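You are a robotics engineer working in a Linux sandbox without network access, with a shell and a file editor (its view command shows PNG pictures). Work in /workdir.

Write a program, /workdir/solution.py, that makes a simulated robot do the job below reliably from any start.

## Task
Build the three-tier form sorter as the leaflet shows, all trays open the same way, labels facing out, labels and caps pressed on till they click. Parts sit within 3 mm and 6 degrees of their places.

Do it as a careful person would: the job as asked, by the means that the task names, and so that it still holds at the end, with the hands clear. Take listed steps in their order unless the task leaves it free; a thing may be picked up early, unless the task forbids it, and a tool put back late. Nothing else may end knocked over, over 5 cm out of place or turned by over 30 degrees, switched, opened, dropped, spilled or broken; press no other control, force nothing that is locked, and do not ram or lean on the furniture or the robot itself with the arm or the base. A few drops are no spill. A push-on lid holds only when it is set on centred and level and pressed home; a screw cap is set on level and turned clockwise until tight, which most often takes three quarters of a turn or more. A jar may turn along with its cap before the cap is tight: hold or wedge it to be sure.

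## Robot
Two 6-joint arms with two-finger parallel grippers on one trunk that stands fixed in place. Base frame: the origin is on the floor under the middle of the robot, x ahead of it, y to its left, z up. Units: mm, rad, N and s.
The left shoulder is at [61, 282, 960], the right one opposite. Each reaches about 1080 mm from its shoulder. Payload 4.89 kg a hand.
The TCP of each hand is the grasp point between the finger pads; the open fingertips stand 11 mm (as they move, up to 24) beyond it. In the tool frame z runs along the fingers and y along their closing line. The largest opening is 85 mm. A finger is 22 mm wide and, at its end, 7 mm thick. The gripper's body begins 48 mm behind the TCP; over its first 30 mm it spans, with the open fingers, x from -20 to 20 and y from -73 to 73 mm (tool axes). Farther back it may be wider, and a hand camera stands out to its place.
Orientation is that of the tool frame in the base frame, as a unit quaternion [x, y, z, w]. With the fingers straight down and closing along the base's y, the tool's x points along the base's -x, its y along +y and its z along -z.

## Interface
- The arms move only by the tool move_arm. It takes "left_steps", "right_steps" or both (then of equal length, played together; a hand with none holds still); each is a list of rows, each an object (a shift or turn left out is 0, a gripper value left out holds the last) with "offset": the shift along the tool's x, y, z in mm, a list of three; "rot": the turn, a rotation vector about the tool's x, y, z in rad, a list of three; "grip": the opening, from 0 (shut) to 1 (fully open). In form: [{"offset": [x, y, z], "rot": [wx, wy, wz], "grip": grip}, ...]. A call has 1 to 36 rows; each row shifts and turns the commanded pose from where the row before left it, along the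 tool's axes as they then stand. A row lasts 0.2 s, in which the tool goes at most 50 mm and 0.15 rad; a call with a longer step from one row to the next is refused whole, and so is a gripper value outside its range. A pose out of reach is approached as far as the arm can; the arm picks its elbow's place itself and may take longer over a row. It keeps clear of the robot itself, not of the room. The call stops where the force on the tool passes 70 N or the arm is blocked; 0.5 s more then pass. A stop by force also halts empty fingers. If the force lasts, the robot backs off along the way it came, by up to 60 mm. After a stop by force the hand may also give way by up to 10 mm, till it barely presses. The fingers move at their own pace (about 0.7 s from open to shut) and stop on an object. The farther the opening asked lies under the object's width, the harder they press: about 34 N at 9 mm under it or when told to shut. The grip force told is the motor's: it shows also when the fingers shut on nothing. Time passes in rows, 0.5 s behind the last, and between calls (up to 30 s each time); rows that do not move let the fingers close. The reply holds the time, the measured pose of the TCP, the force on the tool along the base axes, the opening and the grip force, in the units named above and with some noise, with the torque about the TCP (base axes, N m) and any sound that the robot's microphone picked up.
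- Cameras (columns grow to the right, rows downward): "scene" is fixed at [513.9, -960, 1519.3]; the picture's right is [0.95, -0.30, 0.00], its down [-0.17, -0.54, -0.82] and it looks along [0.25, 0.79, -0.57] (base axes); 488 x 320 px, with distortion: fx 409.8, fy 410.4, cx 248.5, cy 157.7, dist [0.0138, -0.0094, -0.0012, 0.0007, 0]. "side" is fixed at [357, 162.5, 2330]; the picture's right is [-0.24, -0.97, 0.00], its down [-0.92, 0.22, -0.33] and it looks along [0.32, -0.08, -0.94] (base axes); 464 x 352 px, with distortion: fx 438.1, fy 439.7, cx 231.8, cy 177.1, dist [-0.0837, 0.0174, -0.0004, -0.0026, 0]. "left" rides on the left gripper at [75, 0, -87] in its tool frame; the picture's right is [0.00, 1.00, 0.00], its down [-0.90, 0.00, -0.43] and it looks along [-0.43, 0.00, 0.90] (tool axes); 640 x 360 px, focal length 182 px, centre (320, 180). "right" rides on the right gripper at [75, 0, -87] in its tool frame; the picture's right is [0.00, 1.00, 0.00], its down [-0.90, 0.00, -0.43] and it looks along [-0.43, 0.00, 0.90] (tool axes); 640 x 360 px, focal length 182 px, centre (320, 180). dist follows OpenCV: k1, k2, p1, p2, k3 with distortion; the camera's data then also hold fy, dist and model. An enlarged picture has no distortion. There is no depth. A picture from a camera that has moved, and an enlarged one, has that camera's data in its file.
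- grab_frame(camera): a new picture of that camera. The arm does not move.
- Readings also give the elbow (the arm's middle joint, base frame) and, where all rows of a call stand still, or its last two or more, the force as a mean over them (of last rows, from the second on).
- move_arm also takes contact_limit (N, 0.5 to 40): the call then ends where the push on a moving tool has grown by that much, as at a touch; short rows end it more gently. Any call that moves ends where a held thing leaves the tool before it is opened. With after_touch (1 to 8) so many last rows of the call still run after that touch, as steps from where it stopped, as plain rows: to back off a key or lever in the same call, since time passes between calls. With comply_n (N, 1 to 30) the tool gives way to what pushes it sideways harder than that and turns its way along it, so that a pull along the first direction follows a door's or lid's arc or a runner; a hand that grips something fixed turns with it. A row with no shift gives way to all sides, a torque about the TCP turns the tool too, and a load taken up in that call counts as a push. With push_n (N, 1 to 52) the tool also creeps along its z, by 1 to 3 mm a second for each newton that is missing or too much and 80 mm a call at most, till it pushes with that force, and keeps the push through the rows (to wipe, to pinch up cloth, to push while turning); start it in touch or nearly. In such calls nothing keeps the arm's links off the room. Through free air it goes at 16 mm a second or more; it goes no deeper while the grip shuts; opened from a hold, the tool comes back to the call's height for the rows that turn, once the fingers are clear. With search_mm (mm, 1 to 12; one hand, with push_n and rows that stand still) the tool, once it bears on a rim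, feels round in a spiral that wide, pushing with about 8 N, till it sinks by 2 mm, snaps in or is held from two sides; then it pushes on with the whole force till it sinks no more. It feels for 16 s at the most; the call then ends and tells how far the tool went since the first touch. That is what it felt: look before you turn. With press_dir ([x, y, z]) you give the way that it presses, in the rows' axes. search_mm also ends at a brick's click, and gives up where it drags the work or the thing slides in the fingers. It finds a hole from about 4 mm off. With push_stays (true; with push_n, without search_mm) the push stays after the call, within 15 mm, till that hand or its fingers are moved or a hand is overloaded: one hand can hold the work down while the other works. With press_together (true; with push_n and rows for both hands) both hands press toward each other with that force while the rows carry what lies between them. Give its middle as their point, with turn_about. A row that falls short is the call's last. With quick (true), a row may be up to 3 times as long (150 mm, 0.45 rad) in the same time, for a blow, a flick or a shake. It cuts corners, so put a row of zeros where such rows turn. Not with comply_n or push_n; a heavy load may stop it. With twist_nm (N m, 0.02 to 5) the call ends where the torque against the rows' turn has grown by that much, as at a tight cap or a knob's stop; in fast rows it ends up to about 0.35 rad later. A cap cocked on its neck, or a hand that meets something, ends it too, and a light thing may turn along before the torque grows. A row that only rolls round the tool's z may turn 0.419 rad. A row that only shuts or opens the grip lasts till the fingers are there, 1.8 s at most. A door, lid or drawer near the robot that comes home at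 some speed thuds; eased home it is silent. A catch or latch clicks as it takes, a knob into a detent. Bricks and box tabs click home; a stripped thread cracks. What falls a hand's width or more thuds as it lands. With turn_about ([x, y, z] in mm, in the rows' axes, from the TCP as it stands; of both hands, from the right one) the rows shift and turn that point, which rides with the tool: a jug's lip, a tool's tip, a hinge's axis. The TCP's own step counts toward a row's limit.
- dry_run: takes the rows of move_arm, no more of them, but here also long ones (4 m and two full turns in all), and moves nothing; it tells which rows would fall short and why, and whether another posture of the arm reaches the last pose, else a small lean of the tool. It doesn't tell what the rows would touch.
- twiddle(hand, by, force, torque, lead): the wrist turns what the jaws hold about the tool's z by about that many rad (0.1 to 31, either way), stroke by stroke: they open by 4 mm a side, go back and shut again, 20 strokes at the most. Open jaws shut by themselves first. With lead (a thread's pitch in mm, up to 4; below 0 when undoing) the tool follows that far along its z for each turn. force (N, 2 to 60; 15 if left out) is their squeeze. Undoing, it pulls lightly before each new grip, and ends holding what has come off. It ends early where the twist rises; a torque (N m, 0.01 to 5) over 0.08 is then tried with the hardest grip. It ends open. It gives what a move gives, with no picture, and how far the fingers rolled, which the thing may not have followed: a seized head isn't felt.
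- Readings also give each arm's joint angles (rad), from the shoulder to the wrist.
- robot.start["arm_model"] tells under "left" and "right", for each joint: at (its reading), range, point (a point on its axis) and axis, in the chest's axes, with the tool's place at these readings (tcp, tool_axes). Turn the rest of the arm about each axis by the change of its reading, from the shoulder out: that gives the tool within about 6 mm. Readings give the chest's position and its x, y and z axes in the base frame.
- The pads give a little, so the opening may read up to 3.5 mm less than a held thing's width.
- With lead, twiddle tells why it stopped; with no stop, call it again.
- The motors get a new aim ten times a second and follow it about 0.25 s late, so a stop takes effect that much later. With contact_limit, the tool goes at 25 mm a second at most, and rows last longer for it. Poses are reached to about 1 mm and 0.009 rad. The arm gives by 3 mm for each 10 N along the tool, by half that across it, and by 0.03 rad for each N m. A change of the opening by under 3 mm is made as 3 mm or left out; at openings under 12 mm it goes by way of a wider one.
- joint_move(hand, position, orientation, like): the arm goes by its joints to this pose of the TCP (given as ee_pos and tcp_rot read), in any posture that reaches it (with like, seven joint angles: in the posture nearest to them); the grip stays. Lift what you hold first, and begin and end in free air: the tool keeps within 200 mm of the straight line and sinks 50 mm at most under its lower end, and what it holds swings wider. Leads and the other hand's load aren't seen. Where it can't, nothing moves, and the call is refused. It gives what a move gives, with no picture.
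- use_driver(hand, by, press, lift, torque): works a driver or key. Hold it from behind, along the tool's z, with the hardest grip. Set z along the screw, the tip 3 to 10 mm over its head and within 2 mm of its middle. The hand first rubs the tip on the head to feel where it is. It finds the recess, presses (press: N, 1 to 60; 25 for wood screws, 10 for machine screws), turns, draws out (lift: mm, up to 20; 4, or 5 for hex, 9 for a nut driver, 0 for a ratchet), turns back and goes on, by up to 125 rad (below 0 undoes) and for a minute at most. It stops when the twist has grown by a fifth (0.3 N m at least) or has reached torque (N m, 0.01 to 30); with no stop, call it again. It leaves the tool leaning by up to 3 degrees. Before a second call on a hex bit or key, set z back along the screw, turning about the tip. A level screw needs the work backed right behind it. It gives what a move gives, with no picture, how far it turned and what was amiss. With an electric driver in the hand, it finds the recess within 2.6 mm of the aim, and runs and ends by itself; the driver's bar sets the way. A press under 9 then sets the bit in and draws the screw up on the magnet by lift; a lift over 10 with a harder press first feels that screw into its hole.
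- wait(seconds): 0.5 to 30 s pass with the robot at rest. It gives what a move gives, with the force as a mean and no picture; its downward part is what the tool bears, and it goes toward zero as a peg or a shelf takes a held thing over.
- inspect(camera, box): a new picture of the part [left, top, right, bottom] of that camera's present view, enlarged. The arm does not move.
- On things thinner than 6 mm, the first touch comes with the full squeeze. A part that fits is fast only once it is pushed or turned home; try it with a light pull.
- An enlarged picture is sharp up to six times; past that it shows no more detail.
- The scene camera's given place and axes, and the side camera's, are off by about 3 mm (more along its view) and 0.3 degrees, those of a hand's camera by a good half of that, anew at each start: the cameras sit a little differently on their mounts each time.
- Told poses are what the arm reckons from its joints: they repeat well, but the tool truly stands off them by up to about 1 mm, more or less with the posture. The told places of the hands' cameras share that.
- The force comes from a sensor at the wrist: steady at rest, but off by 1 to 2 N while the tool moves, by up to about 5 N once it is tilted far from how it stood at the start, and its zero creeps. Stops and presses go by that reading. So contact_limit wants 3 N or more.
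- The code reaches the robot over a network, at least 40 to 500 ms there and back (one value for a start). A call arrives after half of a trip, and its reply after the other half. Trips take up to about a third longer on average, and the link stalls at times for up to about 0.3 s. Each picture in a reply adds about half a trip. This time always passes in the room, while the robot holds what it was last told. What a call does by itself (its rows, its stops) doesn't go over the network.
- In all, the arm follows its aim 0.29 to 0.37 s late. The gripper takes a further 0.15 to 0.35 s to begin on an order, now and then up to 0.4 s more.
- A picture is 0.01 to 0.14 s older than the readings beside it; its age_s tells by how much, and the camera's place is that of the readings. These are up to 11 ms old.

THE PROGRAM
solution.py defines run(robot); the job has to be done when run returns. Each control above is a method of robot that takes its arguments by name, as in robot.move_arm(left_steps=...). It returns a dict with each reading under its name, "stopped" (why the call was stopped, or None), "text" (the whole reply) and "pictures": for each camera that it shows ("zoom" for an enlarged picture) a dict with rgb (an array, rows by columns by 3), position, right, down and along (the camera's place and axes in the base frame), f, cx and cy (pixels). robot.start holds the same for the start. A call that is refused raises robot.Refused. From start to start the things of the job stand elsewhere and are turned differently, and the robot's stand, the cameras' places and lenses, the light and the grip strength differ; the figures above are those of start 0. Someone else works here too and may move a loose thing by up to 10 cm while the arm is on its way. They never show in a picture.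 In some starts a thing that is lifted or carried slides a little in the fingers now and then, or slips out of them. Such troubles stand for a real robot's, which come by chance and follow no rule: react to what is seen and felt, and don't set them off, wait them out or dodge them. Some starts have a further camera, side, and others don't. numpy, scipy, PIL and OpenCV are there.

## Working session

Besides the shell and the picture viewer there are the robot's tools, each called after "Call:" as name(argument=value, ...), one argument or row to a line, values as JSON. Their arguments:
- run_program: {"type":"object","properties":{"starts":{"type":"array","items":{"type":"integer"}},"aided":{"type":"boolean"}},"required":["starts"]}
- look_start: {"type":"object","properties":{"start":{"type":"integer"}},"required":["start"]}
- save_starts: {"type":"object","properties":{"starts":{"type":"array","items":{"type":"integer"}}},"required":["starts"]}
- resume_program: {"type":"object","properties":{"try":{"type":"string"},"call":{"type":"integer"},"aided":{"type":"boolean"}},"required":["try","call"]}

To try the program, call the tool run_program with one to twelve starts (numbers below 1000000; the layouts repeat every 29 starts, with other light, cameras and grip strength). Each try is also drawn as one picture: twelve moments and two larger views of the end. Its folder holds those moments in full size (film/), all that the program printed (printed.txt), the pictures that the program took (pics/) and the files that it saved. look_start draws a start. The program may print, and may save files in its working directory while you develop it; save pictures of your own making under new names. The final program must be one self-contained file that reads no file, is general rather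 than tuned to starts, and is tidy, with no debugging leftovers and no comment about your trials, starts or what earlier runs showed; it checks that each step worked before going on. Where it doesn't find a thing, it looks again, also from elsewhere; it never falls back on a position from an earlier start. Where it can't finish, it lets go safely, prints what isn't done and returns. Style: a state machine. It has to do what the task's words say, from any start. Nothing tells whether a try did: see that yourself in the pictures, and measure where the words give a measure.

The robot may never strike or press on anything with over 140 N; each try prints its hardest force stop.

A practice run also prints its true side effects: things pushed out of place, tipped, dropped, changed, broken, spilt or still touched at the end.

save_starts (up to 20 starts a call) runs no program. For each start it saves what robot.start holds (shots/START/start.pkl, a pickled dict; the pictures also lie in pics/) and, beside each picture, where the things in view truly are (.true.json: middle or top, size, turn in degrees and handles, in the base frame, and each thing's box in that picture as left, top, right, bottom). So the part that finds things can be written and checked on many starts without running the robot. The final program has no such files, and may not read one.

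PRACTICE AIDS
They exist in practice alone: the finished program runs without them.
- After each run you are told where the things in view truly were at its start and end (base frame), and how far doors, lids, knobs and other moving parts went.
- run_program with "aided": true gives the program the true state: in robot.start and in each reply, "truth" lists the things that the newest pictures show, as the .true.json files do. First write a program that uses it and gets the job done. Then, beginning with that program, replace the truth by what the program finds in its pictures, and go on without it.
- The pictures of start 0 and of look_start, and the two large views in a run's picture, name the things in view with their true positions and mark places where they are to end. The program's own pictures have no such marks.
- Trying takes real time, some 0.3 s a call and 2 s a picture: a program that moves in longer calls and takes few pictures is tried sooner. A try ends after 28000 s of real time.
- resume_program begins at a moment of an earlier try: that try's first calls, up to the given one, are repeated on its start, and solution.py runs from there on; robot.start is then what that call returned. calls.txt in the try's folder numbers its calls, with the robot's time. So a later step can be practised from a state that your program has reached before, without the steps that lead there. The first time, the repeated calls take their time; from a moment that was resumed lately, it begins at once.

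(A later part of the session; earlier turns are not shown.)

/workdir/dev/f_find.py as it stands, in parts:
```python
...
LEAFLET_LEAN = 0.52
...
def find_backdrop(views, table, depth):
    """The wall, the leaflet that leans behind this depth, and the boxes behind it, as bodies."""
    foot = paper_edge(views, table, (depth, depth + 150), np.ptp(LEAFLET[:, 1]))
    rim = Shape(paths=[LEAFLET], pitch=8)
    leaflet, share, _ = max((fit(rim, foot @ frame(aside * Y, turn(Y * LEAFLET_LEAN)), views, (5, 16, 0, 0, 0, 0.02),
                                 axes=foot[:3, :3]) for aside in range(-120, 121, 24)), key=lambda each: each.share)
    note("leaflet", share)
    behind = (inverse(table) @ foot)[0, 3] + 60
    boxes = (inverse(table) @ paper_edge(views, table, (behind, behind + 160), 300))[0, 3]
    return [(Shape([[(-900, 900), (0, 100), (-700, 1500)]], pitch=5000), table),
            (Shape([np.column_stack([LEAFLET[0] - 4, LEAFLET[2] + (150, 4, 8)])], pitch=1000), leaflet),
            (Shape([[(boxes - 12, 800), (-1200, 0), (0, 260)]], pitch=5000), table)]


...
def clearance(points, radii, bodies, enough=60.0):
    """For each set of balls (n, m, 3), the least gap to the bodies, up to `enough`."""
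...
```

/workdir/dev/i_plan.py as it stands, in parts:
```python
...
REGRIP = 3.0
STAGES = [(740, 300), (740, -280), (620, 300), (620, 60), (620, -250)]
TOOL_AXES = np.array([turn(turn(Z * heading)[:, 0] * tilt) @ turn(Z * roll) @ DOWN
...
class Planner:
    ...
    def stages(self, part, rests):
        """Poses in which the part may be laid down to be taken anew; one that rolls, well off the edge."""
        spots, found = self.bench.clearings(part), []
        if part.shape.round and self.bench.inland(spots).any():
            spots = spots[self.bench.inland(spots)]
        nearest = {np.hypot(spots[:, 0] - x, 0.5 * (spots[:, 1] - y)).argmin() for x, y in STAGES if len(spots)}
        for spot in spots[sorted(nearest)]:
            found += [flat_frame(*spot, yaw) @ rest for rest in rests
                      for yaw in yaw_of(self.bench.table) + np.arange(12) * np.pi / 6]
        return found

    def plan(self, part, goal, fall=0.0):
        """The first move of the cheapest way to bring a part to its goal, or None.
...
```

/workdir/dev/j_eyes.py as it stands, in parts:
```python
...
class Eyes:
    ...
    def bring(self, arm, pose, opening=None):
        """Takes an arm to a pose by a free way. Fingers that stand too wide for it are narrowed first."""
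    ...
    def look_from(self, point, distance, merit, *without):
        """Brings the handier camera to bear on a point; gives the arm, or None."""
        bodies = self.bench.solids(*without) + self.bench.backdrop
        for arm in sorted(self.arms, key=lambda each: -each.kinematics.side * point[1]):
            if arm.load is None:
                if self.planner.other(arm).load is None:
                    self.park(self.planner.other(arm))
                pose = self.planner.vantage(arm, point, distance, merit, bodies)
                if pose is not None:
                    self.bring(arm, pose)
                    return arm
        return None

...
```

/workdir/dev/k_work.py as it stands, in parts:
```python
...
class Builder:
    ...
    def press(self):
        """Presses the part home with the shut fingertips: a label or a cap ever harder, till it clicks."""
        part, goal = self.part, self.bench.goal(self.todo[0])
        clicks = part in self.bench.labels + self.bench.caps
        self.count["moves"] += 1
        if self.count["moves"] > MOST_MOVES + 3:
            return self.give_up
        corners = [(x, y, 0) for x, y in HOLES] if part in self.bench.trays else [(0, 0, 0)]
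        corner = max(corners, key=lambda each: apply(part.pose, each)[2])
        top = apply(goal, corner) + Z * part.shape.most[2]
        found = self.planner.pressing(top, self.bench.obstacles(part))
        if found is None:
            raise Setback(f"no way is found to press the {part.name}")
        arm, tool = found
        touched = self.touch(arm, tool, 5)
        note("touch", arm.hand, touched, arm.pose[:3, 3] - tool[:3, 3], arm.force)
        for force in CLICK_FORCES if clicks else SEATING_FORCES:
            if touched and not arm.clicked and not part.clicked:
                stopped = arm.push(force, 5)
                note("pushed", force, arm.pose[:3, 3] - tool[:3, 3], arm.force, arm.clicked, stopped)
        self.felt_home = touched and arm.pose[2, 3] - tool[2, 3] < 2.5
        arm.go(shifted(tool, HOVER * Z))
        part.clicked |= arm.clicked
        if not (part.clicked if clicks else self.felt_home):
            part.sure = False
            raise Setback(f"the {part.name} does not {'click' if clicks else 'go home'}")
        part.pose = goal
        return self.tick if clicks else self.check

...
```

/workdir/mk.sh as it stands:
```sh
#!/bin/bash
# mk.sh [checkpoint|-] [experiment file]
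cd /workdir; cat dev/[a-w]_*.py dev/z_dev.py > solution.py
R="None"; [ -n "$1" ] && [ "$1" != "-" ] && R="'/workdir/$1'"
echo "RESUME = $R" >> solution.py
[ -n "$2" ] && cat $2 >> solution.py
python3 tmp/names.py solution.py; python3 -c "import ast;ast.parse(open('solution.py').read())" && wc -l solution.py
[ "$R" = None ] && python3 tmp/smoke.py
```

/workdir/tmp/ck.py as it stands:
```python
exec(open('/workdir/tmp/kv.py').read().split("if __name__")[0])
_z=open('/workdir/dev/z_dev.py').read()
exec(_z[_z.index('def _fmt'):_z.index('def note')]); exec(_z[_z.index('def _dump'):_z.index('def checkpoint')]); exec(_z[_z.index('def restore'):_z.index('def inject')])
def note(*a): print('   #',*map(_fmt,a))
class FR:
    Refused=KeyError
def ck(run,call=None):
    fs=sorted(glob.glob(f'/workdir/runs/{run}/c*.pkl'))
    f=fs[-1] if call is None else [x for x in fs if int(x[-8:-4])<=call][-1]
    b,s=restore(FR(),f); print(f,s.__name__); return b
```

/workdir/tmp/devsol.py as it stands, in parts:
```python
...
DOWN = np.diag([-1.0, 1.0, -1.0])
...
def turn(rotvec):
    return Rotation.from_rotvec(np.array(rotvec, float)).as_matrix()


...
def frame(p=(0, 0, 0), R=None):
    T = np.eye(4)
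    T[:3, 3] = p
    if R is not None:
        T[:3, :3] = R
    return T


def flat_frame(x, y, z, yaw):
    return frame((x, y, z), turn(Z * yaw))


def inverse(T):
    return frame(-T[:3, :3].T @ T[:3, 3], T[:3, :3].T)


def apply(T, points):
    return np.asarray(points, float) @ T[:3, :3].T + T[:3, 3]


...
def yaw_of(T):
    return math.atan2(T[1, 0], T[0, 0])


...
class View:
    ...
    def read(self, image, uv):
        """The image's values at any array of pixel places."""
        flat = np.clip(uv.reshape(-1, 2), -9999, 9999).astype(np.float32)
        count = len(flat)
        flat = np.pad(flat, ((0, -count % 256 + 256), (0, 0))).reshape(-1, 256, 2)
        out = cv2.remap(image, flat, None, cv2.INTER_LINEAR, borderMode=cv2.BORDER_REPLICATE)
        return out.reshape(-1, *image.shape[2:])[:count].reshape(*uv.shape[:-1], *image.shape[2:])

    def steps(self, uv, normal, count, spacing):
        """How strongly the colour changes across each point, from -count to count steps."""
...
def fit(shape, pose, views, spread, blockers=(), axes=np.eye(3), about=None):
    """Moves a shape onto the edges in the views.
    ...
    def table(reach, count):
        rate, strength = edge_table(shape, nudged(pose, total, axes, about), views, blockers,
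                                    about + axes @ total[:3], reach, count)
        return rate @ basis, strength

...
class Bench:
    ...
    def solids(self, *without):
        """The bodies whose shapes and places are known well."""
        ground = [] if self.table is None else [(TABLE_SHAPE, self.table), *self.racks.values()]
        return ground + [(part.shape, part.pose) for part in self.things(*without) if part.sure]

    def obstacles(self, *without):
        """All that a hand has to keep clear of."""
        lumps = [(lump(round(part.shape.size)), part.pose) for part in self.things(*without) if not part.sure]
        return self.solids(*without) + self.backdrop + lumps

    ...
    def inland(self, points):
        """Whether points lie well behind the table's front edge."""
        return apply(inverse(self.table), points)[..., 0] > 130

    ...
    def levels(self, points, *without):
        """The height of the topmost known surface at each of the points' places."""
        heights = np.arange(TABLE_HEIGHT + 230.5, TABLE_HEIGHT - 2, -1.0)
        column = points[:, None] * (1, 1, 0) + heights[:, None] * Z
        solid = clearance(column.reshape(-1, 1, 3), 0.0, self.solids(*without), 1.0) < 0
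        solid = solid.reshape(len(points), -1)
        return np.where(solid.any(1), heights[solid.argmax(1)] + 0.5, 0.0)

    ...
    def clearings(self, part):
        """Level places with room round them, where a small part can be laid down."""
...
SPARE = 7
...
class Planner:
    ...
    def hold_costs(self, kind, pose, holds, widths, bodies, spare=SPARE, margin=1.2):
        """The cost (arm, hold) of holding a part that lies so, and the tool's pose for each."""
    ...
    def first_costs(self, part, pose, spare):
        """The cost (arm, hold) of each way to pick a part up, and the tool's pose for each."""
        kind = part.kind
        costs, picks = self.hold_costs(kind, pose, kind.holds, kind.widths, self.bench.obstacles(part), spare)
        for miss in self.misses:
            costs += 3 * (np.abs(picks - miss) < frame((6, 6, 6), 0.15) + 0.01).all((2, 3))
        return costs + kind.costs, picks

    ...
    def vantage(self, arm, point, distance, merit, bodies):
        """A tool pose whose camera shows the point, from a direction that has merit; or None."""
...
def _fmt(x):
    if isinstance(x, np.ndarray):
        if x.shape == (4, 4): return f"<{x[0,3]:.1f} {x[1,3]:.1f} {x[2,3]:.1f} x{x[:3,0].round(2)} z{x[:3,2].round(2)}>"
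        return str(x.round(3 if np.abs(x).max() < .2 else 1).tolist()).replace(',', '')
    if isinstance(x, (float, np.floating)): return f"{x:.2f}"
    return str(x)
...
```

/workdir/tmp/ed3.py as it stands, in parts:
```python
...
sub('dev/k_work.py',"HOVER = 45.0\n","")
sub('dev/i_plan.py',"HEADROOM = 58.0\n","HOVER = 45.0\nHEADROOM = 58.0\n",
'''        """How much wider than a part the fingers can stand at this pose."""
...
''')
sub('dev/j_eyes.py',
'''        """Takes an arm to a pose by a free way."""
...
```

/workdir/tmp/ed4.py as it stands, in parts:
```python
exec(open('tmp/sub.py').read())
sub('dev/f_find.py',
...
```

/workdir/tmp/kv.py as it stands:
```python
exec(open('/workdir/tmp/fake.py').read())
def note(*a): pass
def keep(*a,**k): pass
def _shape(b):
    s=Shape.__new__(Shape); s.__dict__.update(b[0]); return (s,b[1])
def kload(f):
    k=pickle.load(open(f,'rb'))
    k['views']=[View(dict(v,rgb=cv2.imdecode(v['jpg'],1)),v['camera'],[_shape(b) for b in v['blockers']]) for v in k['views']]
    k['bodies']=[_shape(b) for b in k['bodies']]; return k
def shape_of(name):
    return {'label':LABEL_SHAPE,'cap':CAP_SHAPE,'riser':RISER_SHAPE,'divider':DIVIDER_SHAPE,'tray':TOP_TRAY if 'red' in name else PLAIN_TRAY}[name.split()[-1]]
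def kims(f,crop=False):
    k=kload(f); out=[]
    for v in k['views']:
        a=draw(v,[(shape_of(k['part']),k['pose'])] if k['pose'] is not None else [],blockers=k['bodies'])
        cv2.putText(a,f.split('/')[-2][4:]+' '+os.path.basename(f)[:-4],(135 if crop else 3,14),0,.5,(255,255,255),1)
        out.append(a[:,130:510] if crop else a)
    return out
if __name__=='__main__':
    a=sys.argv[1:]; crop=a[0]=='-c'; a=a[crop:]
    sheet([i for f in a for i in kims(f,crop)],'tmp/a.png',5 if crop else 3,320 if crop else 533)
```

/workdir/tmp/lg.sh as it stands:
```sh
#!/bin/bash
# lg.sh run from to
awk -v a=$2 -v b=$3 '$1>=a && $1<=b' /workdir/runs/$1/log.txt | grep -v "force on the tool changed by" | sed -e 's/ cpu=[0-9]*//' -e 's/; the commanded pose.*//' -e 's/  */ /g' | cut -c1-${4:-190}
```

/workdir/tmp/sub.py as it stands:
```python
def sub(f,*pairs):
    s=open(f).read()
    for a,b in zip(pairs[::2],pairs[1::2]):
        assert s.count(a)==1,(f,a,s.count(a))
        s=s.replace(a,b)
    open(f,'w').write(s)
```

```bash
cd /workdir && grep -n "def in_sight" -A22 dev/*.py; for f in runs/02[0-9]*/log.txt runs/03*/log.txt; do python3 - $f <<'E'
import sys,re
L=open(sys.argv[1]).read().splitlines()
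on=False; seq=[]
for l in L:
    if 'plan divider' in l and not seq: on=True
    if on:
        if ' == ' in l:
            s=l.split()[2]
            if s=='tick': seq.append('TICK'); break
            if s not in('choose','recover'): seq.append(s)
        if 'SETBACK' in l: seq.append('['+l.split('SETBACK')[1].strip()[4:40]+']')
        if 'INJECTED' in l: seq.append('INJ')
        if 'move divider' in l and 'False' in l:
            m=re.findall(r'<(\S+ \S+ \S+)',l); seq.append('to('+(m[1] if len(m)>1 else 'rough')+')')
if 'set_down' in seq or 'hand_over' in seq: print(sys.argv[1][5:-8],' '.join(seq)[:420])
E
done
```

```text
dev/c_view.py:11:def in_sight(points, eye, bodies):
dev/c_view.py-12-    """Which points (n, 3) have none of the bodies (shape, pose) between them and the eye."""
dev/c_view.py-13-    free = np.ones(len(points), bool)
dev/c_view.py-14-    way = points - eye
dev/c_view.py-15-    length = np.einsum("ij,ij->i", way, way) + 1e-9
dev/c_view.py-16-    for shape, pose in bodies:
dev/c_view.py-17-        middle = apply(pose, shape.middle) - eye
dev/c_view.py-18-        miss = middle - way * np.clip(way @ middle / length, 0, 1)[:, None]
dev/c_view.py-19-        near = free & (np.einsum("ij,ij->i", miss, miss) < shape.size ** 2)
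dev/c_view.py-20-        if near.any():
dev/c_view.py-21-            back = inverse(pose)
dev/c_view.py-22-            free[near] = ~shape.hides(apply(back, points[near]), apply(back, eye), 0.05)
dev/c_view.py-23-    return free
dev/c_view.py-24-
dev/c_view.py-25-
dev/c_view.py-26-class View:
dev/c_view.py-27-    """A picture, the camera that took it, and the bodies (shape, pose) that may block it."""
dev/c_view.py-28-
dev/c_view.py-29-    def __init__(self, picture, camera, blockers=()):
dev/c_view.py-30-        rgb = np.asarray(picture["rgb"])[..., :3].astype(np.float32)
dev/c_view.py-31-        self.height, self.width = rgb.shape[:2]
dev/c_view.py-32-        self.f, self.cx, self.cy = picture["f"], picture["cx"] - 0.5, picture["cy"] - 0.5
dev/c_view.py-33-        self.move(camera)
020_start1 to(667.6 91.5 760.0) fetch carry set_down fetch carry insert check TICK
022_start17 to(620.9 53.5 760.0) fetch carry set_down [right arm fell short: stopped in row] search fetch carry line_up insert [divider does not go in] carry line_up insert check TICK
022_start22 to(675.0 71.6 760.0) fetch carry set_down fetch carry line_up insert check TICK
022_start28 to(681.8 78.7 760.0) fetch carry set_down fetch carry line_up insert check TICK
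025_start25 to(647.9 74.8 760.0) fetch carry set_down fetch carry line_up insert check TICK
025_start28 to(691.3 -69.7 760.0) fetch carry set_down examine to(rough) fetch [divider was not gripped as meant] examine to(rough) fetch hand_over carry line_up insert check TICK
025_start30 to(667.2 91.8 760.0) fetch carry set_down fetch carry line_up insert check TICK
027_start46 to(620.2 54.3 760.0) fetch carry set_down fetch carry line_up insert check TICK
029_start51 to(675.0 72.1 760.0) fetch carry set_down fetch [left arm fell short: stopped in row ] search fetch carry line_up insert check TICK
029_start54 to(764.4 -216.4 768.0) fetch carry set_down examine fetch carry line_up insert check TICK
029_start57 to(693.6 -66.5 760.0) fetch carry set_down examine to(rough) fetch hand_over carry line_up insert check TICK
029_start59 to(665.9 89.0 760.0) fetch carry set_down fetch carry line_up insert check TICK
031_start63 fetch carry INJ [cted drop] search to(rough) fetch hand_over carry line_up insert [divider does not go in] carry line_up insert check TICK
031_start64 fetch carry INJ [cted drop] search to(rough) fetch [divider was not gripped as meant] examine to(rough) fetch hand_over carry line_up insert check TICK
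031_start65 fetch carry INJ [cted drop] search to(rough) fetch hand_over carry line_up insert check TICK
031_start66 fetch carry INJ [cted drop] search to(rough) fetch hand_over carry line_up insert check TICK
032_start69 shove examine search to(rough) fetch hand_over carry line_up insert check TICK
033_start75 to(747.6 -256.9 768.0) fetch carry set_down examine fetch carry line_up insert check TICK
033_start80 to(674.5 71.4 760.0) fetch carry set_down fetch carry line_up insert check TICK
033_start83 to(649.9 75.7 760.0) fetch carry set_down fetch carry line_up insert check TICK
033_start86 to(692.2 -69.9 760.0) fetch [right arm fell short: stopped in row] search to(692.2 -69.9 760.0) fetch carry set_down fetch [divider is not where it was] examine to(rough) fetch hand_over carry line_up insert check TICK
036_start104 to(746.1 -262.8 768.0) fetch carry set_down examine fetch carry line_up insert check TICK
036_start88 to(668.8 71.3 760.0) fetch carry set_down fetch carry line_up insert check TICK
038_start109 to(674.6 70.4 760.0) fetch carry set_down fetch carry line_up insert check press check TICK
038_start110 to(732.1 -237.5 768.0) fetch carry set_down examine fetch carry line_up insert check press check TICK
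038_start115 to(691.7 -65.7 760.0) fetch carry set_down fetch [divider was not gripped as meant] examine to(rough) fetch [divider was not gripped as meant] examine search search search give_up
038_start117 to(666.2 92.6 760.0) fetch carry set_down fetch carry line_up insert check press check TICK
```

```bash
cd /workdir && ls runs/038_start115/k03[1-4]* && python3 tmp/kv.py runs/038_start115/k0314_hand.pkl runs/038_start115/k0322_refit.pkl runs/038_start115/k0338_examine.pkl runs/038_start115/k0340_refit.pkl; grep -A3 " 343 " runs/038_start115/log.txt | cut -c1-700 | head -5; grep -n "^34[1-5]\b" runs/038_start115/calls.txt | cut -c1-300
```

```text
runs/038_start115/k0314_hand.pkl
runs/038_start115/k0322_refit.pkl
runs/038_start115/k0331_refit.pkl
runs/038_start115/k0338_examine.pkl
runs/038_start115/k0340_refit.pkl
runs/038_start115/k0349_refit.pkl
 343    reply {'stopped': 'stopped in row 1 (right hand): the force on the tool passed its limit at 70 N (the readings are from after the stop); the commanded pose is now the measured one'}
 343 gripped False [-1.0 0.1 0.6] [0.008 0.002 0.0] 0.00 [-0.6 0.6 1.3]
 345    reply {'heard': 'thud'}
 345 SETBACK the divider was not gripped as meant 
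 345 == recover t=624 cpu=65
341:341 617.2 s move_arm
342:342 618.8 s move_arm
343:343 620.6 s move_arm
344:344 622.4 s move_arm
345:345 624.0 s move_arm
```

View /workdir/tmp/a.png

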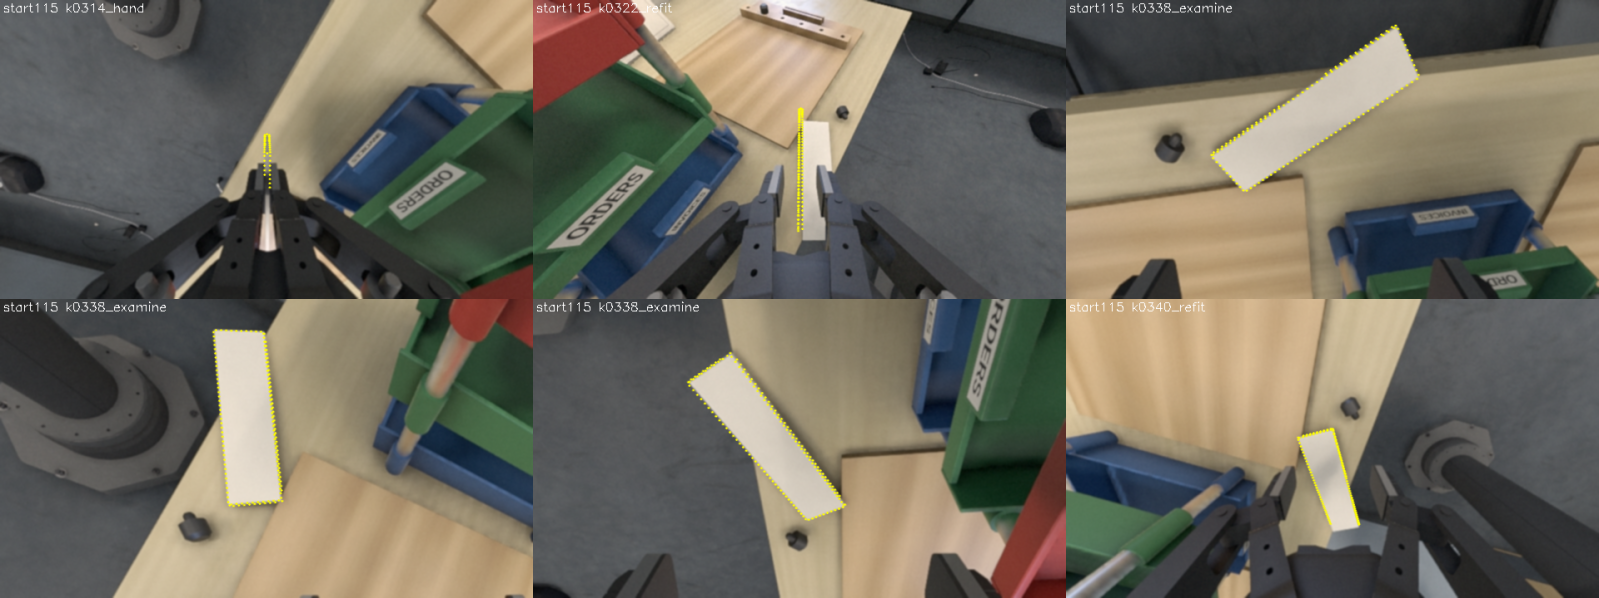

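```bash
cd /workdir && cat > tmp/t60.py <<'E'
exec(open('tmp/ck.py').read())
import matplotlib; matplotlib.use('Agg')
E
python3 -c "import matplotlib" 2>&1; cat > tmp/t60.py <<'E'
exec(open('tmp/ck.py').read())
def note(*a): pass
def divck(run):
    c=int([l for l in open(f'runs/{run}/log.txt') if 'plan divider' in l][0].split()[0]); b=ck(run,c); B=b.bench
    return b,B.goal([s for s in B.steps if s.name=='divider'][0])
if __name__=='__main__':
  for run in ('038_start115','038_start109','038_start117'):
    b,goal=divck(run); B=b.bench; p=B.divider; pl=b.planner; k=p.kind; bodies=B.obstacles(p)
    first,_=pl.first_costs(p,p.pose,SPARE); last=pl.hold_costs(k,goal,k.holds,k.widths,bodies)[0]
    spots=B.clearings(p); spots=spots[(spots[:,1]>-330)&(spots[:,1]<330)][::2]; res=[]
    for s in spots:
        for yaw in yaw_of(B.table)+np.arange(6)*np.pi/6:
            P=flat_frame(*s,yaw)@k.rests[0]
            ok=(B.levels(apply(P,[(x,y,0) for x in(-12,12) for y in (-86,-45,45,86)]),p)==s[2]).all()
            if not ok: continue
            c=pl.hold_costs(k,P,k.holds,k.widths,bodies)[0]
            t=(first+c)[1].min()+(c+k.costs+last)[0].min()
            if np.isfinite(t): res.append((round(t,2),s.round().tolist(),round(apply(inverse(B.table),s)[0]),round(np.degrees(yaw))))
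    print(len(spots),len(res)); [print('  ',r) for r in sorted(res)[:8]]
E
time python3 tmp/t60.py; grep -n "DIVIDER_SHAPE =" -A2 dev/d_parts.py
```

```text
Traceback (most recent call last):
  File "<string>", line 1, in <module>
    import matplotlib
ModuleNotFoundError: No module named 'matplotlib'
/workdir/runs/038_start115/c0306.pkl fetch
56 59
   (np.float64(4.01), [685.0, 34.0, 740.0], 48, 4)
   (np.float64(4.04), [688.0, -16.0, 740.0], 48, 4)
   (np.float64(4.07), [711.0, 11.0, 740.0], 72, 34)
   (np.float64(4.09), [682.0, 84.0, 740.0], 48, 4)
   (np.float64(4.12), [692.0, -66.0, 740.0], 48, 4)
   (np.float64(4.27), [708.0, 61.0, 740.0], 72, 34)
   (np.float64(4.29), [679.0, 134.0, 740.0], 48, 4)
   (np.float64(4.32), [840.0, -131.0, 748.0], 192, 94)
/workdir/runs/038_start109/c0400.pkl fetch
41 55
   (np.float64(2.85), [679.0, 21.0, 740.0], 48, 5)
   (np.float64(2.91), [675.0, 70.0, 740.0], 48, 5)
   (np.float64(2.98), [698.0, 73.0, 740.0], 72, 155)
   (np.float64(3.0), [703.0, 23.0, 740.0], 72, 155)
   (np.float64(3.11), [670.0, 120.0, 740.0], 48, 5)
   (np.float64(3.16), [694.0, 122.0, 740.0], 72, 155)
   (np.float64(3.16), [832.0, -66.0, 748.0], 192, 95)
   (np.float64(3.22), [858.0, -89.0, 748.0], 216, 95)
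/workdir/runs/038_start117/c0349.pkl fetch
44 69
   (np.float64(2.24), [672.0, 43.0, 740.0], 48, 6)
   (np.float64(2.24), [696.0, 45.0, 740.0], 72, 156)
   (np.float64(2.41), [666.0, 93.0, 740.0], 48, 6)
   (np.float64(2.42), [690.0, 95.0, 740.0], 72, 156)
   (np.float64(2.52), [852.0, -63.0, 748.0], 216, 96)
   (np.float64(2.53), [828.0, -66.0, 748.0], 192, 96)
   (np.float64(2.58), [786.0, -121.0, 748.0], 144, 36)
   (np.float64(2.59), [661.0, 142.0, 740.0], 48, 6)
40:DIVIDER_SHAPE = Shape([[(-2, 2), (-78.5, 78.5), (-20, 20)]], pitch=4)
41-
42-
real	0m13.102s
user	0m12.974s
sys	0m0.120s
```

```bash
cd /workdir && cat > tmp/ed5.py <<'E'
exec(open('tmp/sub.py').read())
sub('dev/i_plan.py',
'''        """Poses in which the part may be laid down to be taken anew; one that rolls, well off the edge."""
        spots, found = self.bench.clearings(part), []
        if part.shape.round and self.bench.inland(spots).any():
''','''        """Poses in which the part may be laid down to be taken anew, clear of all steps.

        One that may roll or topple is kept well off the table's edge.
        """
        spots, bodies, found = self.bench.clearings(part), self.bench.solids(part), []
        if part not in self.bench.labels and self.bench.inland(spots).any():
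''',
'''                      for yaw in yaw_of(self.bench.table) + np.arange(12) * np.pi / 6]
        return found
''','''                      for yaw in yaw_of(self.bench.table) + np.arange(12) * np.pi / 6]
        return [pose for pose in found if clearance(apply(pose, part.shape.points)[None] + 10 * Z, 0.0, bodies)[0] > 8]
''',
"STAGES = [(740, 300), (740, -280), (620, 300), (620, 60), (620, -250)]","STAGES = [(740, 300), (740, -280), (620, 300), (620, 60), (620, -250), (820, -100)]")
E
python3 tmp/ed5.py; cat > tmp/t61.py <<'E'
__name__='x'
exec(open('tmp/t60.py').read())
for run in '038_start115 038_start109 038_start117 038_start110 036_start88 036_start104 033_start83 033_start86 033_start75 029_start57 027_start52 031_start69 027_start33'.split():
    b,goal=divck(run); B=b.bench; p=B.divider; pl=b.planner; t=time.time()
    def note(*a): print('    ',*map(_fmt,a))
    m=pl.plan(p,goal); print('    ',m.final,_fmt(m.place),'depth',apply(inverse(B.table),m.place[:3,3])[0].round(),'%.1fs'%(time.time()-t))
E
python3 tmp/t61.py; grep -n "^def clearance" -A16 dev/*.py
```

```text
/workdir/runs/038_start115/c0306.pkl fetch
     plan divider 0.89 6.46 inf 0.79
     False <816.2 -132.9 768.0 x[-0.06  1.    0.  ] z[0. 0. 1.]> depth 168.0 2.5s
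/workdir/runs/038_start109/c0400.pkl fetch
     plan divider 0.86 5.28 inf 0.79
     False <783.8 -70.3 768.0 x[-0.09  1.    0.  ] z[0. 0. 1.]> depth 144.0 2.6s
/workdir/runs/038_start117/c0349.pkl fetch
     plan divider 0.86 4.58 inf 0.79
     False <778.0 -46.1 768.0 x[-0.11  0.99  0.  ] z[0. 0. 1.]> depth 144.0 2.7s
/workdir/runs/038_start110/c0338.pkl fetch
     plan divider 0.86 4.62 inf 0.79
     False <823.1 -108.7 768.0 x[-0.04  1.    0.  ] z[0. 0. 1.]> depth 240.0 2.6s
/workdir/runs/036_start88/c0357.pkl fetch
     plan divider 0.86 4.58 inf 0.79
     False <777.5 -42.8 768.0 x[-0.11  0.99  0.  ] z[0. 0. 1.]> depth 144.0 2.7s
/workdir/runs/036_start104/c0290.pkl fetch
     plan divider 0.85 4.59 inf 0.79
     False <741.7 -213.0 768.0 x[1.   0.09 0.  ] z[0. 0. 1.]> depth 144.0 3.0s
/workdir/runs/033_start83/c0311.pkl fetch
     plan divider 0.86 4.85 inf 0.79
     False <828.3 -88.7 768.0 x[-0.06  1.    0.  ] z[0. 0. 1.]> depth 216.0 2.5s
/workdir/runs/033_start86/c0317.pkl fetch
     plan divider 0.89 6.50 inf 0.79
     False <816.6 -137.5 768.0 x[-0.06  1.    0.  ] z[0. 0. 1.]> depth 168.0 2.4s
/workdir/runs/033_start75/c0348.pkl fetch
     plan divider 0.86 4.50 inf 0.79
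     False <831.9 -123.7 768.0 x[-0.09  1.    0.  ] z[0. 0. 1.]> depth 240.0 3.0s
/workdir/runs/029_start57/c0291.pkl fetch
     plan divider 0.90 6.53 inf 0.79
     False <818.4 -133.3 768.0 x[-0.07  1.    0.  ] z[0. 0. 1.]> depth 168.0 2.5s
/workdir/runs/027_start52/c0307.pkl fetch
     plan divider 3.04 2.66 5.70 0.70
     True <900.5 102.0 916.0 x[1.   0.07 0.  ] z[0. 0. 1.]> depth 326.0 0.0s
/workdir/runs/031_start69/c0379.pkl fetch
     plan divider 2.02 2.87 4.88 0.73
     True <876.0 133.2 916.0 x[1.   0.06 0.  ] z[0. 0. 1.]> depth 310.0 0.0s
/workdir/runs/027_start33/c0296.pkl fetch
     plan divider 2.89 2.12 5.01 0.70
     True <920.3 71.9 916.0 x[1.   0.01 0.  ] z[0. 0. 1.]> depth 321.0 0.0s
dev/f_find.py:439:def clearance(points, radii, bodies, enough=60.0):
dev/f_find.py-440-    """For each set of balls (n, m, 3), the least gap to the bodies, up to `enough`."""
dev/f_find.py-441-    gaps = np.full(points.shape[:2], enough)
dev/f_find.py-442-    radii = np.broadcast_to(radii, gaps.shape)
dev/f_find.py-443-    low, high = points.min((0, 1)) - radii.max() - enough, points.max((0, 1)) + radii.max() + enough
dev/f_find.py-444-    for shape, pose in bodies:
dev/f_find.py-445-        middle = apply(pose, shape.middle)
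dev/f_find.py-446-        extent = np.abs(pose[:3, :3]) @ (shape.most - shape.middle)
dev/f_find.py-447-        if (middle + extent < low).any() or (middle - extent > high).any():
dev/f_find.py-448-            continue
dev/f_find.py-449-        near = points[..., 2] - radii < middle[2] + extent[2] + enough
dev/f_find.py-450-        local = apply(inverse(pose), points[near])
dev/f_find.py-451-        close = (np.abs(local - shape.middle) - (shape.most - shape.middle)).max(1) < radii[near] + enough
dev/f_find.py-452-        near[near] = close
dev/f_find.py-453-        gaps[near] = np.minimum(gaps[near], shape.distance(local[close]) - radii[near])
dev/f_find.py-454-    return gaps.min(1)
dev/f_find.py-455-
```

```bash
cd /workdir && cat > tmp/t62.py <<'E'
exec(open('tmp/ck.py').read())
for run,c in (('038_start112',30),('038_start115',306),('038_start108',310),('038_start113',60),('038_start113',300)):
    b=ck(run,c); B=b.bench; pl=b.planner
    for a in b.arms: a.pose=frame((350,330*a.kinematics.side,1100),DOWN); a.opening=85; a.load=None
    bodies=B.solids()+B.backdrop; L=B.backdrop[1][1]
    for y in (-240,-200,-120,-40,40,120,200,240):
        pt=apply(L,(0,y,0))+8*Z-14*B.table[:3,0]
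        print(y,pt.round(),[''.join(str(int(pl.vantage(a,pt,d,lambda w:0,bodies) is not None)) for d in (186,250,320)) for a in b.arms],end=' | ')
    print()
E
python3 tmp/t62.py
```

```text
/workdir/runs/038_start112/c0030.pkl examine
-240 [1061.  -80.  748.] ['111', '111'] | -200 [1057.  -40.  748.] ['111', '111'] | -120 [1047.   39.  748.] ['111', '111'] | -40 [1038.  118.  748.] ['111', '111'] | 40 [1028.  198.  748.] ['111', '011'] | 120 [1019.  277.  748.] ['111', '011'] | 200 [1009.  357.  748.] ['111', '001'] | 240 [1004.  396.  748.] ['111', '001'] | 
/workdir/runs/038_start115/c0306.pkl fetch
-240 [1115. -225.  748.] ['001', '111'] | -200 [1106. -186.  748.] ['001', '111'] | -120 [1088. -108.  748.] ['001', '111'] | -40 [1070.  -30.  748.] ['001', '111'] | 40 [1052.   48.  748.] ['011', '011'] | 120 [1034.  126.  748.] ['111', '000'] | 200 [1016.  204.  748.] ['111', '001'] | 240 [1007.  243.  748.] ['111', '011'] | 
/workdir/runs/038_start108/c0306.pkl fetch
-240 [1033. -253.  748.] ['001', '111'] | -200 [1038. -214.  748.] ['001', '111'] | -120 [1047. -134.  748.] ['001', '111'] | -40 [1056.  -55.  748.] ['011', '011'] | 40 [1065.   25.  748.] ['111', '001'] | 120 [1075.  104.  748.] ['111', '001'] | 200 [1084.  184.  748.] ['111', '001'] | 240 [1089.  223.  748.] ['111', '001'] | 
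/workdir/runs/038_start113/c0060.pkl fetch
-240 [1018. -177.  748.] ['011', '111'] | -200 [1024. -137.  748.] ['111', '111'] | -120 [1036.  -58.  748.] ['111', '111'] | -40 [1048.   21.  748.] ['111', '111'] | 40 [1060.  100.  748.] ['111', '111'] | 120 [1072.  179.  748.] ['111', '011'] | 200 [1084.  258.  748.] ['111', '001'] | 240 [1090.  298.  748.] ['111', '001'] | 
/workdir/runs/038_start113/c0297.pkl fetch
-240 [1018. -177.  748.] ['011', '111'] | -200 [1024. -137.  748.] ['011', '111'] | -120 [1036.  -58.  748.] ['001', '111'] | -40 [1048.   21.  748.] ['011', '011'] | 40 [1060.  100.  748.] ['111', '001'] | 120 [1072.  179.  748.] ['111', '000'] | 200 [1084.  258.  748.] ['111', '000'] | 240 [1090.  298.  748.] ['111', '000'] | 
```

```bash
cd /workdir && cat > tmp/ed6.py <<'E'
exec(open('tmp/sub.py').read())
sub('dev/j_eyes.py',
'''        """Brings the handier camera to bear on a point; gives the arm, or None."""
        bodies = self.bench.solids(*without) + self.bench.backdrop
''','''        """Brings the handier camera to bear on a point, if need be from farther off; gives the arm, or None."""
        bench = self.bench
        bodies = bench.solids(*without) + bench.backdrop
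        buried = -clearance(point[None, None], 3.0, bench.backdrop, 0.0)[0]
        point = point - 1.2 * buried * bench.table[:3, 0]
''',
'''                pose = self.planner.vantage(arm, point, distance, merit, bodies)
                if pose is not None:
                    self.bring(arm, pose)
                    return arm
''','''                for farther in (0, 65, 130):
                    pose = self.planner.vantage(arm, point, distance + farther, merit, bodies)
                    if pose is not None:
                        self.bring(arm, pose)
                        return arm
''')
sub('dev/f_find.py',
'''    leaflet, share, _ = max((fit(rim, foot @ frame(aside * Y, turn(Y * LEAFLET_LEAN)), views, (5, 16, 0, 0, 0, 0.02),
                                 axes=foot[:3, :3]) for aside in range(-120, 121, 24)), key=lambda each: each.share)
    note("leaflet", share)
''','''    leaflet = max((fit(rim, foot @ frame(aside * Y, turn(Y * LEAFLET_LEAN)), views, (5, 16, 0, 0, 0, 0.02),
                       axes=foot[:3, :3]) for aside in range(-120, 121, 24)), key=lambda each: each.share).pose
''')
E
python3 tmp/ed6.py; c=$(grep "plan divider" runs/038_start108/log.txt | head -1 | awk '{print $1}'); tmp/lg.sh 038_start108 $c $((c+75)) 200 | head -75; echo; for f in runs/03[68]_*/log.txt; do awk '/plan divider/{on=1} on&&/ down /{print FILENAME,$0} on&&/== tick/{exit}' $f; done | cut -c6-100
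```

```text
 306 refit red tray [0.4 -0.2 -0.9] [0.001 0.0 -0.0] 0.87 510 1.00
 306 == tick t=642
 306 == choose t=642
 306 plan divider 1.46 1.43 2.89 0.74
 306 move divider right 1.46 4.00 True <759.9 -446.5 791.9 x[-0.86 0.05 -0.5 ] z[ 0.5 -0.03 -0.87]> <924.1 -13.0 916.0 x[ 1. -0.05 0. ] z[0. 0. 1.]>
 306 == fetch t=642
 308 refit divider [-0.6 -0.7 -0.0] [-0.0 0.0 -0.001] 0.97 108 1.00
 311 gripped False [0.2 0.6 0.1] [-0.0 0.001 -0.005] 3.90 [-0.6 0.2 0.0]
 312 == carry t=656
 315 in hand divider [0.036 0.142 -0.153] [-0.001 0.004 -0.0] 0.99 0.99 40
 315 == line_up t=664
 318 refit red tray [-0.5 0.6 -1.6] [0.001 0.0 0.001] 0.80 763 1.00
 318 in hand divider [0.0 0.1 -0.3] [-0.0 0.005 -0.001] 0.94 0.94 42
 318 == insert t=667
 319 over [-1.1 -0.1 35.1] [0.002 0.005 -0.001] [-0.7 0.3 -0.1]
 320 down True [-0.0 -0.6 1.2] [0.001 0.005 0.0] [-0.6 0.4 1.4]
 322 == check t=676
 323 refit divider [0.4 -0.1 1.1] [-0.0 -0.012 -0.004] 1.00 96 1.00
 323 == press t=676
 326 touch right False [-0.1 0.2 -2.4] [-0.7 -0.1 3.1]
 328 SETBACK the divider does not go home 
 328 == recover t=687
 332 refit red tray [-0.8 0.0 -0.5] [0.0 -0.0 0.002] 0.69 693 1.00
 332 shoved [0.5 -0.2 -0.0] 0.85 0.85 440
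 332 shoved [0.4 0.2 -0.1] 0.80 0.80 580
 332 == choose t=695
 332 == examine t=695
 339 at home divider [0.0 0.0 0.0] 0.00 0
 339 at home divider [0.1 0.3 -1.2] 0.95 274
 339 == choose t=712
 339 == press t=712
 342 touch right True [0.4 -0.4 -2.1] [-0.2 0.5 1.0]
 343 pushed 15 [0.7 -0.6 -2.3] [-1.2 0.1 14.6] False None
 345 == check t=725
 346 refit divider [-0.2 -0.3 -0.1] [0.003 -0.0 -0.001] 1.00 78 1.00
 346 == tick t=725
 346 == choose t=725
 346 == examine t=725
 354 at home red label [0.0 0.0 0.0] 0.00 0
 354 recognised red label <793.8 432.5 753.8 x[-0. -0. 1.] z[-0.3 -0.95 -0. ]> 2.92 0.85 True True
 356 at home red label [0.0 0.0 0.0] 0.00 0
 356 recognised red label <793.9 432.5 753.8 x[0. 0. 1.] z[ 0.3 0.95 -0. ]> 2.95 0.84 True False
 356 == choose t=747
 356 plan red label 2.60 13.56 inf 2.27
 356 move red label left 2.60 57.60 False <792.6 428.5 775.1 x[0.3 0.93 0.2 ] z[ 0.06 0.19 -0.98]> <780.3 284.2 753.8 x[0. 0. 1.] z[-0.89 -0.45 0. ]>
 356 == fetch t=747
 358 refit red label [-0.7 0.5 0.1] [-0.001 0.0 0.001] 0.70 97 1.00
 361 gripped False [-0.2 -0.3 -0.6] [-0.002 -0.0 0.004] 58.00 [-0.2 0.0 0.9]
 362 == carry t=777
 364 in hand red label [0.9 0.5 -0.4] [0.0 -0.003 -0.001] 0.97 0.97 97
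 364 == set_down t=783
 366 laid True [0.1 0.6 -0.5] [0.001 0.004 0.001] [0.3 0.7 0.6]
 368 == choose t=792
 368 plan red label 4.95 5.34 inf 2.15
 368 move red label left 4.95 57.60 False <765.0 276.5 769.5 x[0.34 0.17 0.92] z[ 0.83 0.41 -0.38]> <780.3 284.2 757.8 x[ 0.45 -0.89 0. ] z[0. 0. 1.]>
 368 == fetch t=792
 371 refit red label [-0.2 1.3 0.1] [0.001 -0.001 0.0] 0.99 97 1.00
 374 gripped False [0.2 0.3 -0.5] [-0.003 -0.004 -0.002] 58.00 [1.9 0.3 4.2]
 375 == carry t=823
 378 in hand red label [-0.4 0.7 0.2] [0.0 -0.006 0.001] 0.94 0.94 97
 378 == set_down t=834
 380 laid True [0.2 -0.5 -0.5] [0.001 -0.001 -0.006] [0.2 -0.7 1.9]

036_start100/log.txt  393 down True [0.5 -0.1 1.5] [-0.0 0.002 -0.003] [-0.7 -0.5 1.3]
036_start101/log.txt  335 down True [0.2 -0.3 8.1] [0.007 -0.004 0.001] [0.0 -0.3 0.0]
036_start102/log.txt  389 down True [-0.2 -0.2 1.6] [0.005 -0.0 -0.002] [0.5 0.2 1.1]
036_start103/log.txt  371 down True [0.2 0.5 -0.1] [0.008 -0.007 0.003] [0.5 1.1 1.9]
036_start104/log.txt  321 down True [0.4 -0.0 0.8] [-0.015 -0.007 -0.003] [-0.6 0.2 2.1]
036_start105/log.txt  363 down True [0.6 0.3 1.1] [0.0 -0.002 -0.007] [-1.6 0.0 1.4]
036_start106/log.txt  308 down True [-0.2 -0.2 1.1] [0.004 0.002 0.0] [0.0 -0.3 2.1]
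036_start88/log.txt  384 down True [0.3 -0.0 0.3] [-0.011 -0.002 0.004] [-0.4 1.0 2.6]
036_start90/log.txt  361 down True [-0.7 -1.3 5.8] [0.021 0.002 -0.003] [3.5 -2.9 1.6]
036_start90/log.txt  415 down True [0.7 -0.6 -0.9] [0.011 0.003 0.001] [3.8 -2.1 1.2]
036_start93/log.txt  394 down True [0.3 -0.1 0.4] [0.008 0.005 0.004] [-0.3 -0.7 0.4]
036_start94/log.txt  353 down True [-0.2 -1.0 32.0] [0.003 -0.006 -0.005] [-0.5 -1.5 2.1]
036_start94/log.txt  365 down True [0.3 -0.0 0.1] [0.006 0.002 -0.005] [-0.2 -2.0 1.9]
036_start99/log.txt  329 down True [-0.4 0.7 0.5] [-0.002 -0.002 -0.003] [-0.7 -0.6 2.3]
038_start107/log.txt  323 down True [0.026 0.054 0.008] [0.01 -0.001 0.005] [0.9 0.9 0.8]
038_start108/log.txt  320 down True [-0.0 -0.6 1.2] [0.001 0.005 0.0] [-0.6 0.4 1.4]
038_start109/log.txt  427 down True [0.8 -0.1 1.1] [-0.016 -0.005 -0.0] [-0.9 -0.1 0.6]
038_start110/log.txt  370 down True [0.4 -0.1 1.2] [-0.007 0.002 -0.003] [0.5 -0.4 1.0]
038_start111/log.txt  321 down True [0.5 -0.6 1.3] [-0.002 0.0 0.001] [-2.8 -0.1 3.1]
038_start113/log.txt  310 down True [0.5 0.6 0.8] [-0.001 -0.002 0.003] [0.2 0.9 -0.4]
038_start114/log.txt  354 down True [0.2 0.2 0.3] [0.013 0.002 -0.001] [0.4 0.0 1.4]
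038_start116/log.txt  346 down True [-0.2 -0.1 1.0] [0.001 0.002 -0.001] [0.3 1.9 1.2]
038_start117/log.txt  379 down True [0.5 0.1 0.8] [-0.018 0.006 -0.003] [-0.3 0.6 0.2]
038_start118/log.txt  361 down True [0.1 -0.1 0.7] [0.007 0.0 -0.0] [0.7 0.9 1.3]
```

```bash
cd /workdir && sed -i 's/touched = self.touch(arm, tool, 5)/touched = self.touch(arm, tool, 8)/' dev/k_work.py && ./mk.sh
```

```text
UNDEFINED run experiment
2816 solution.py
smoke ok
```

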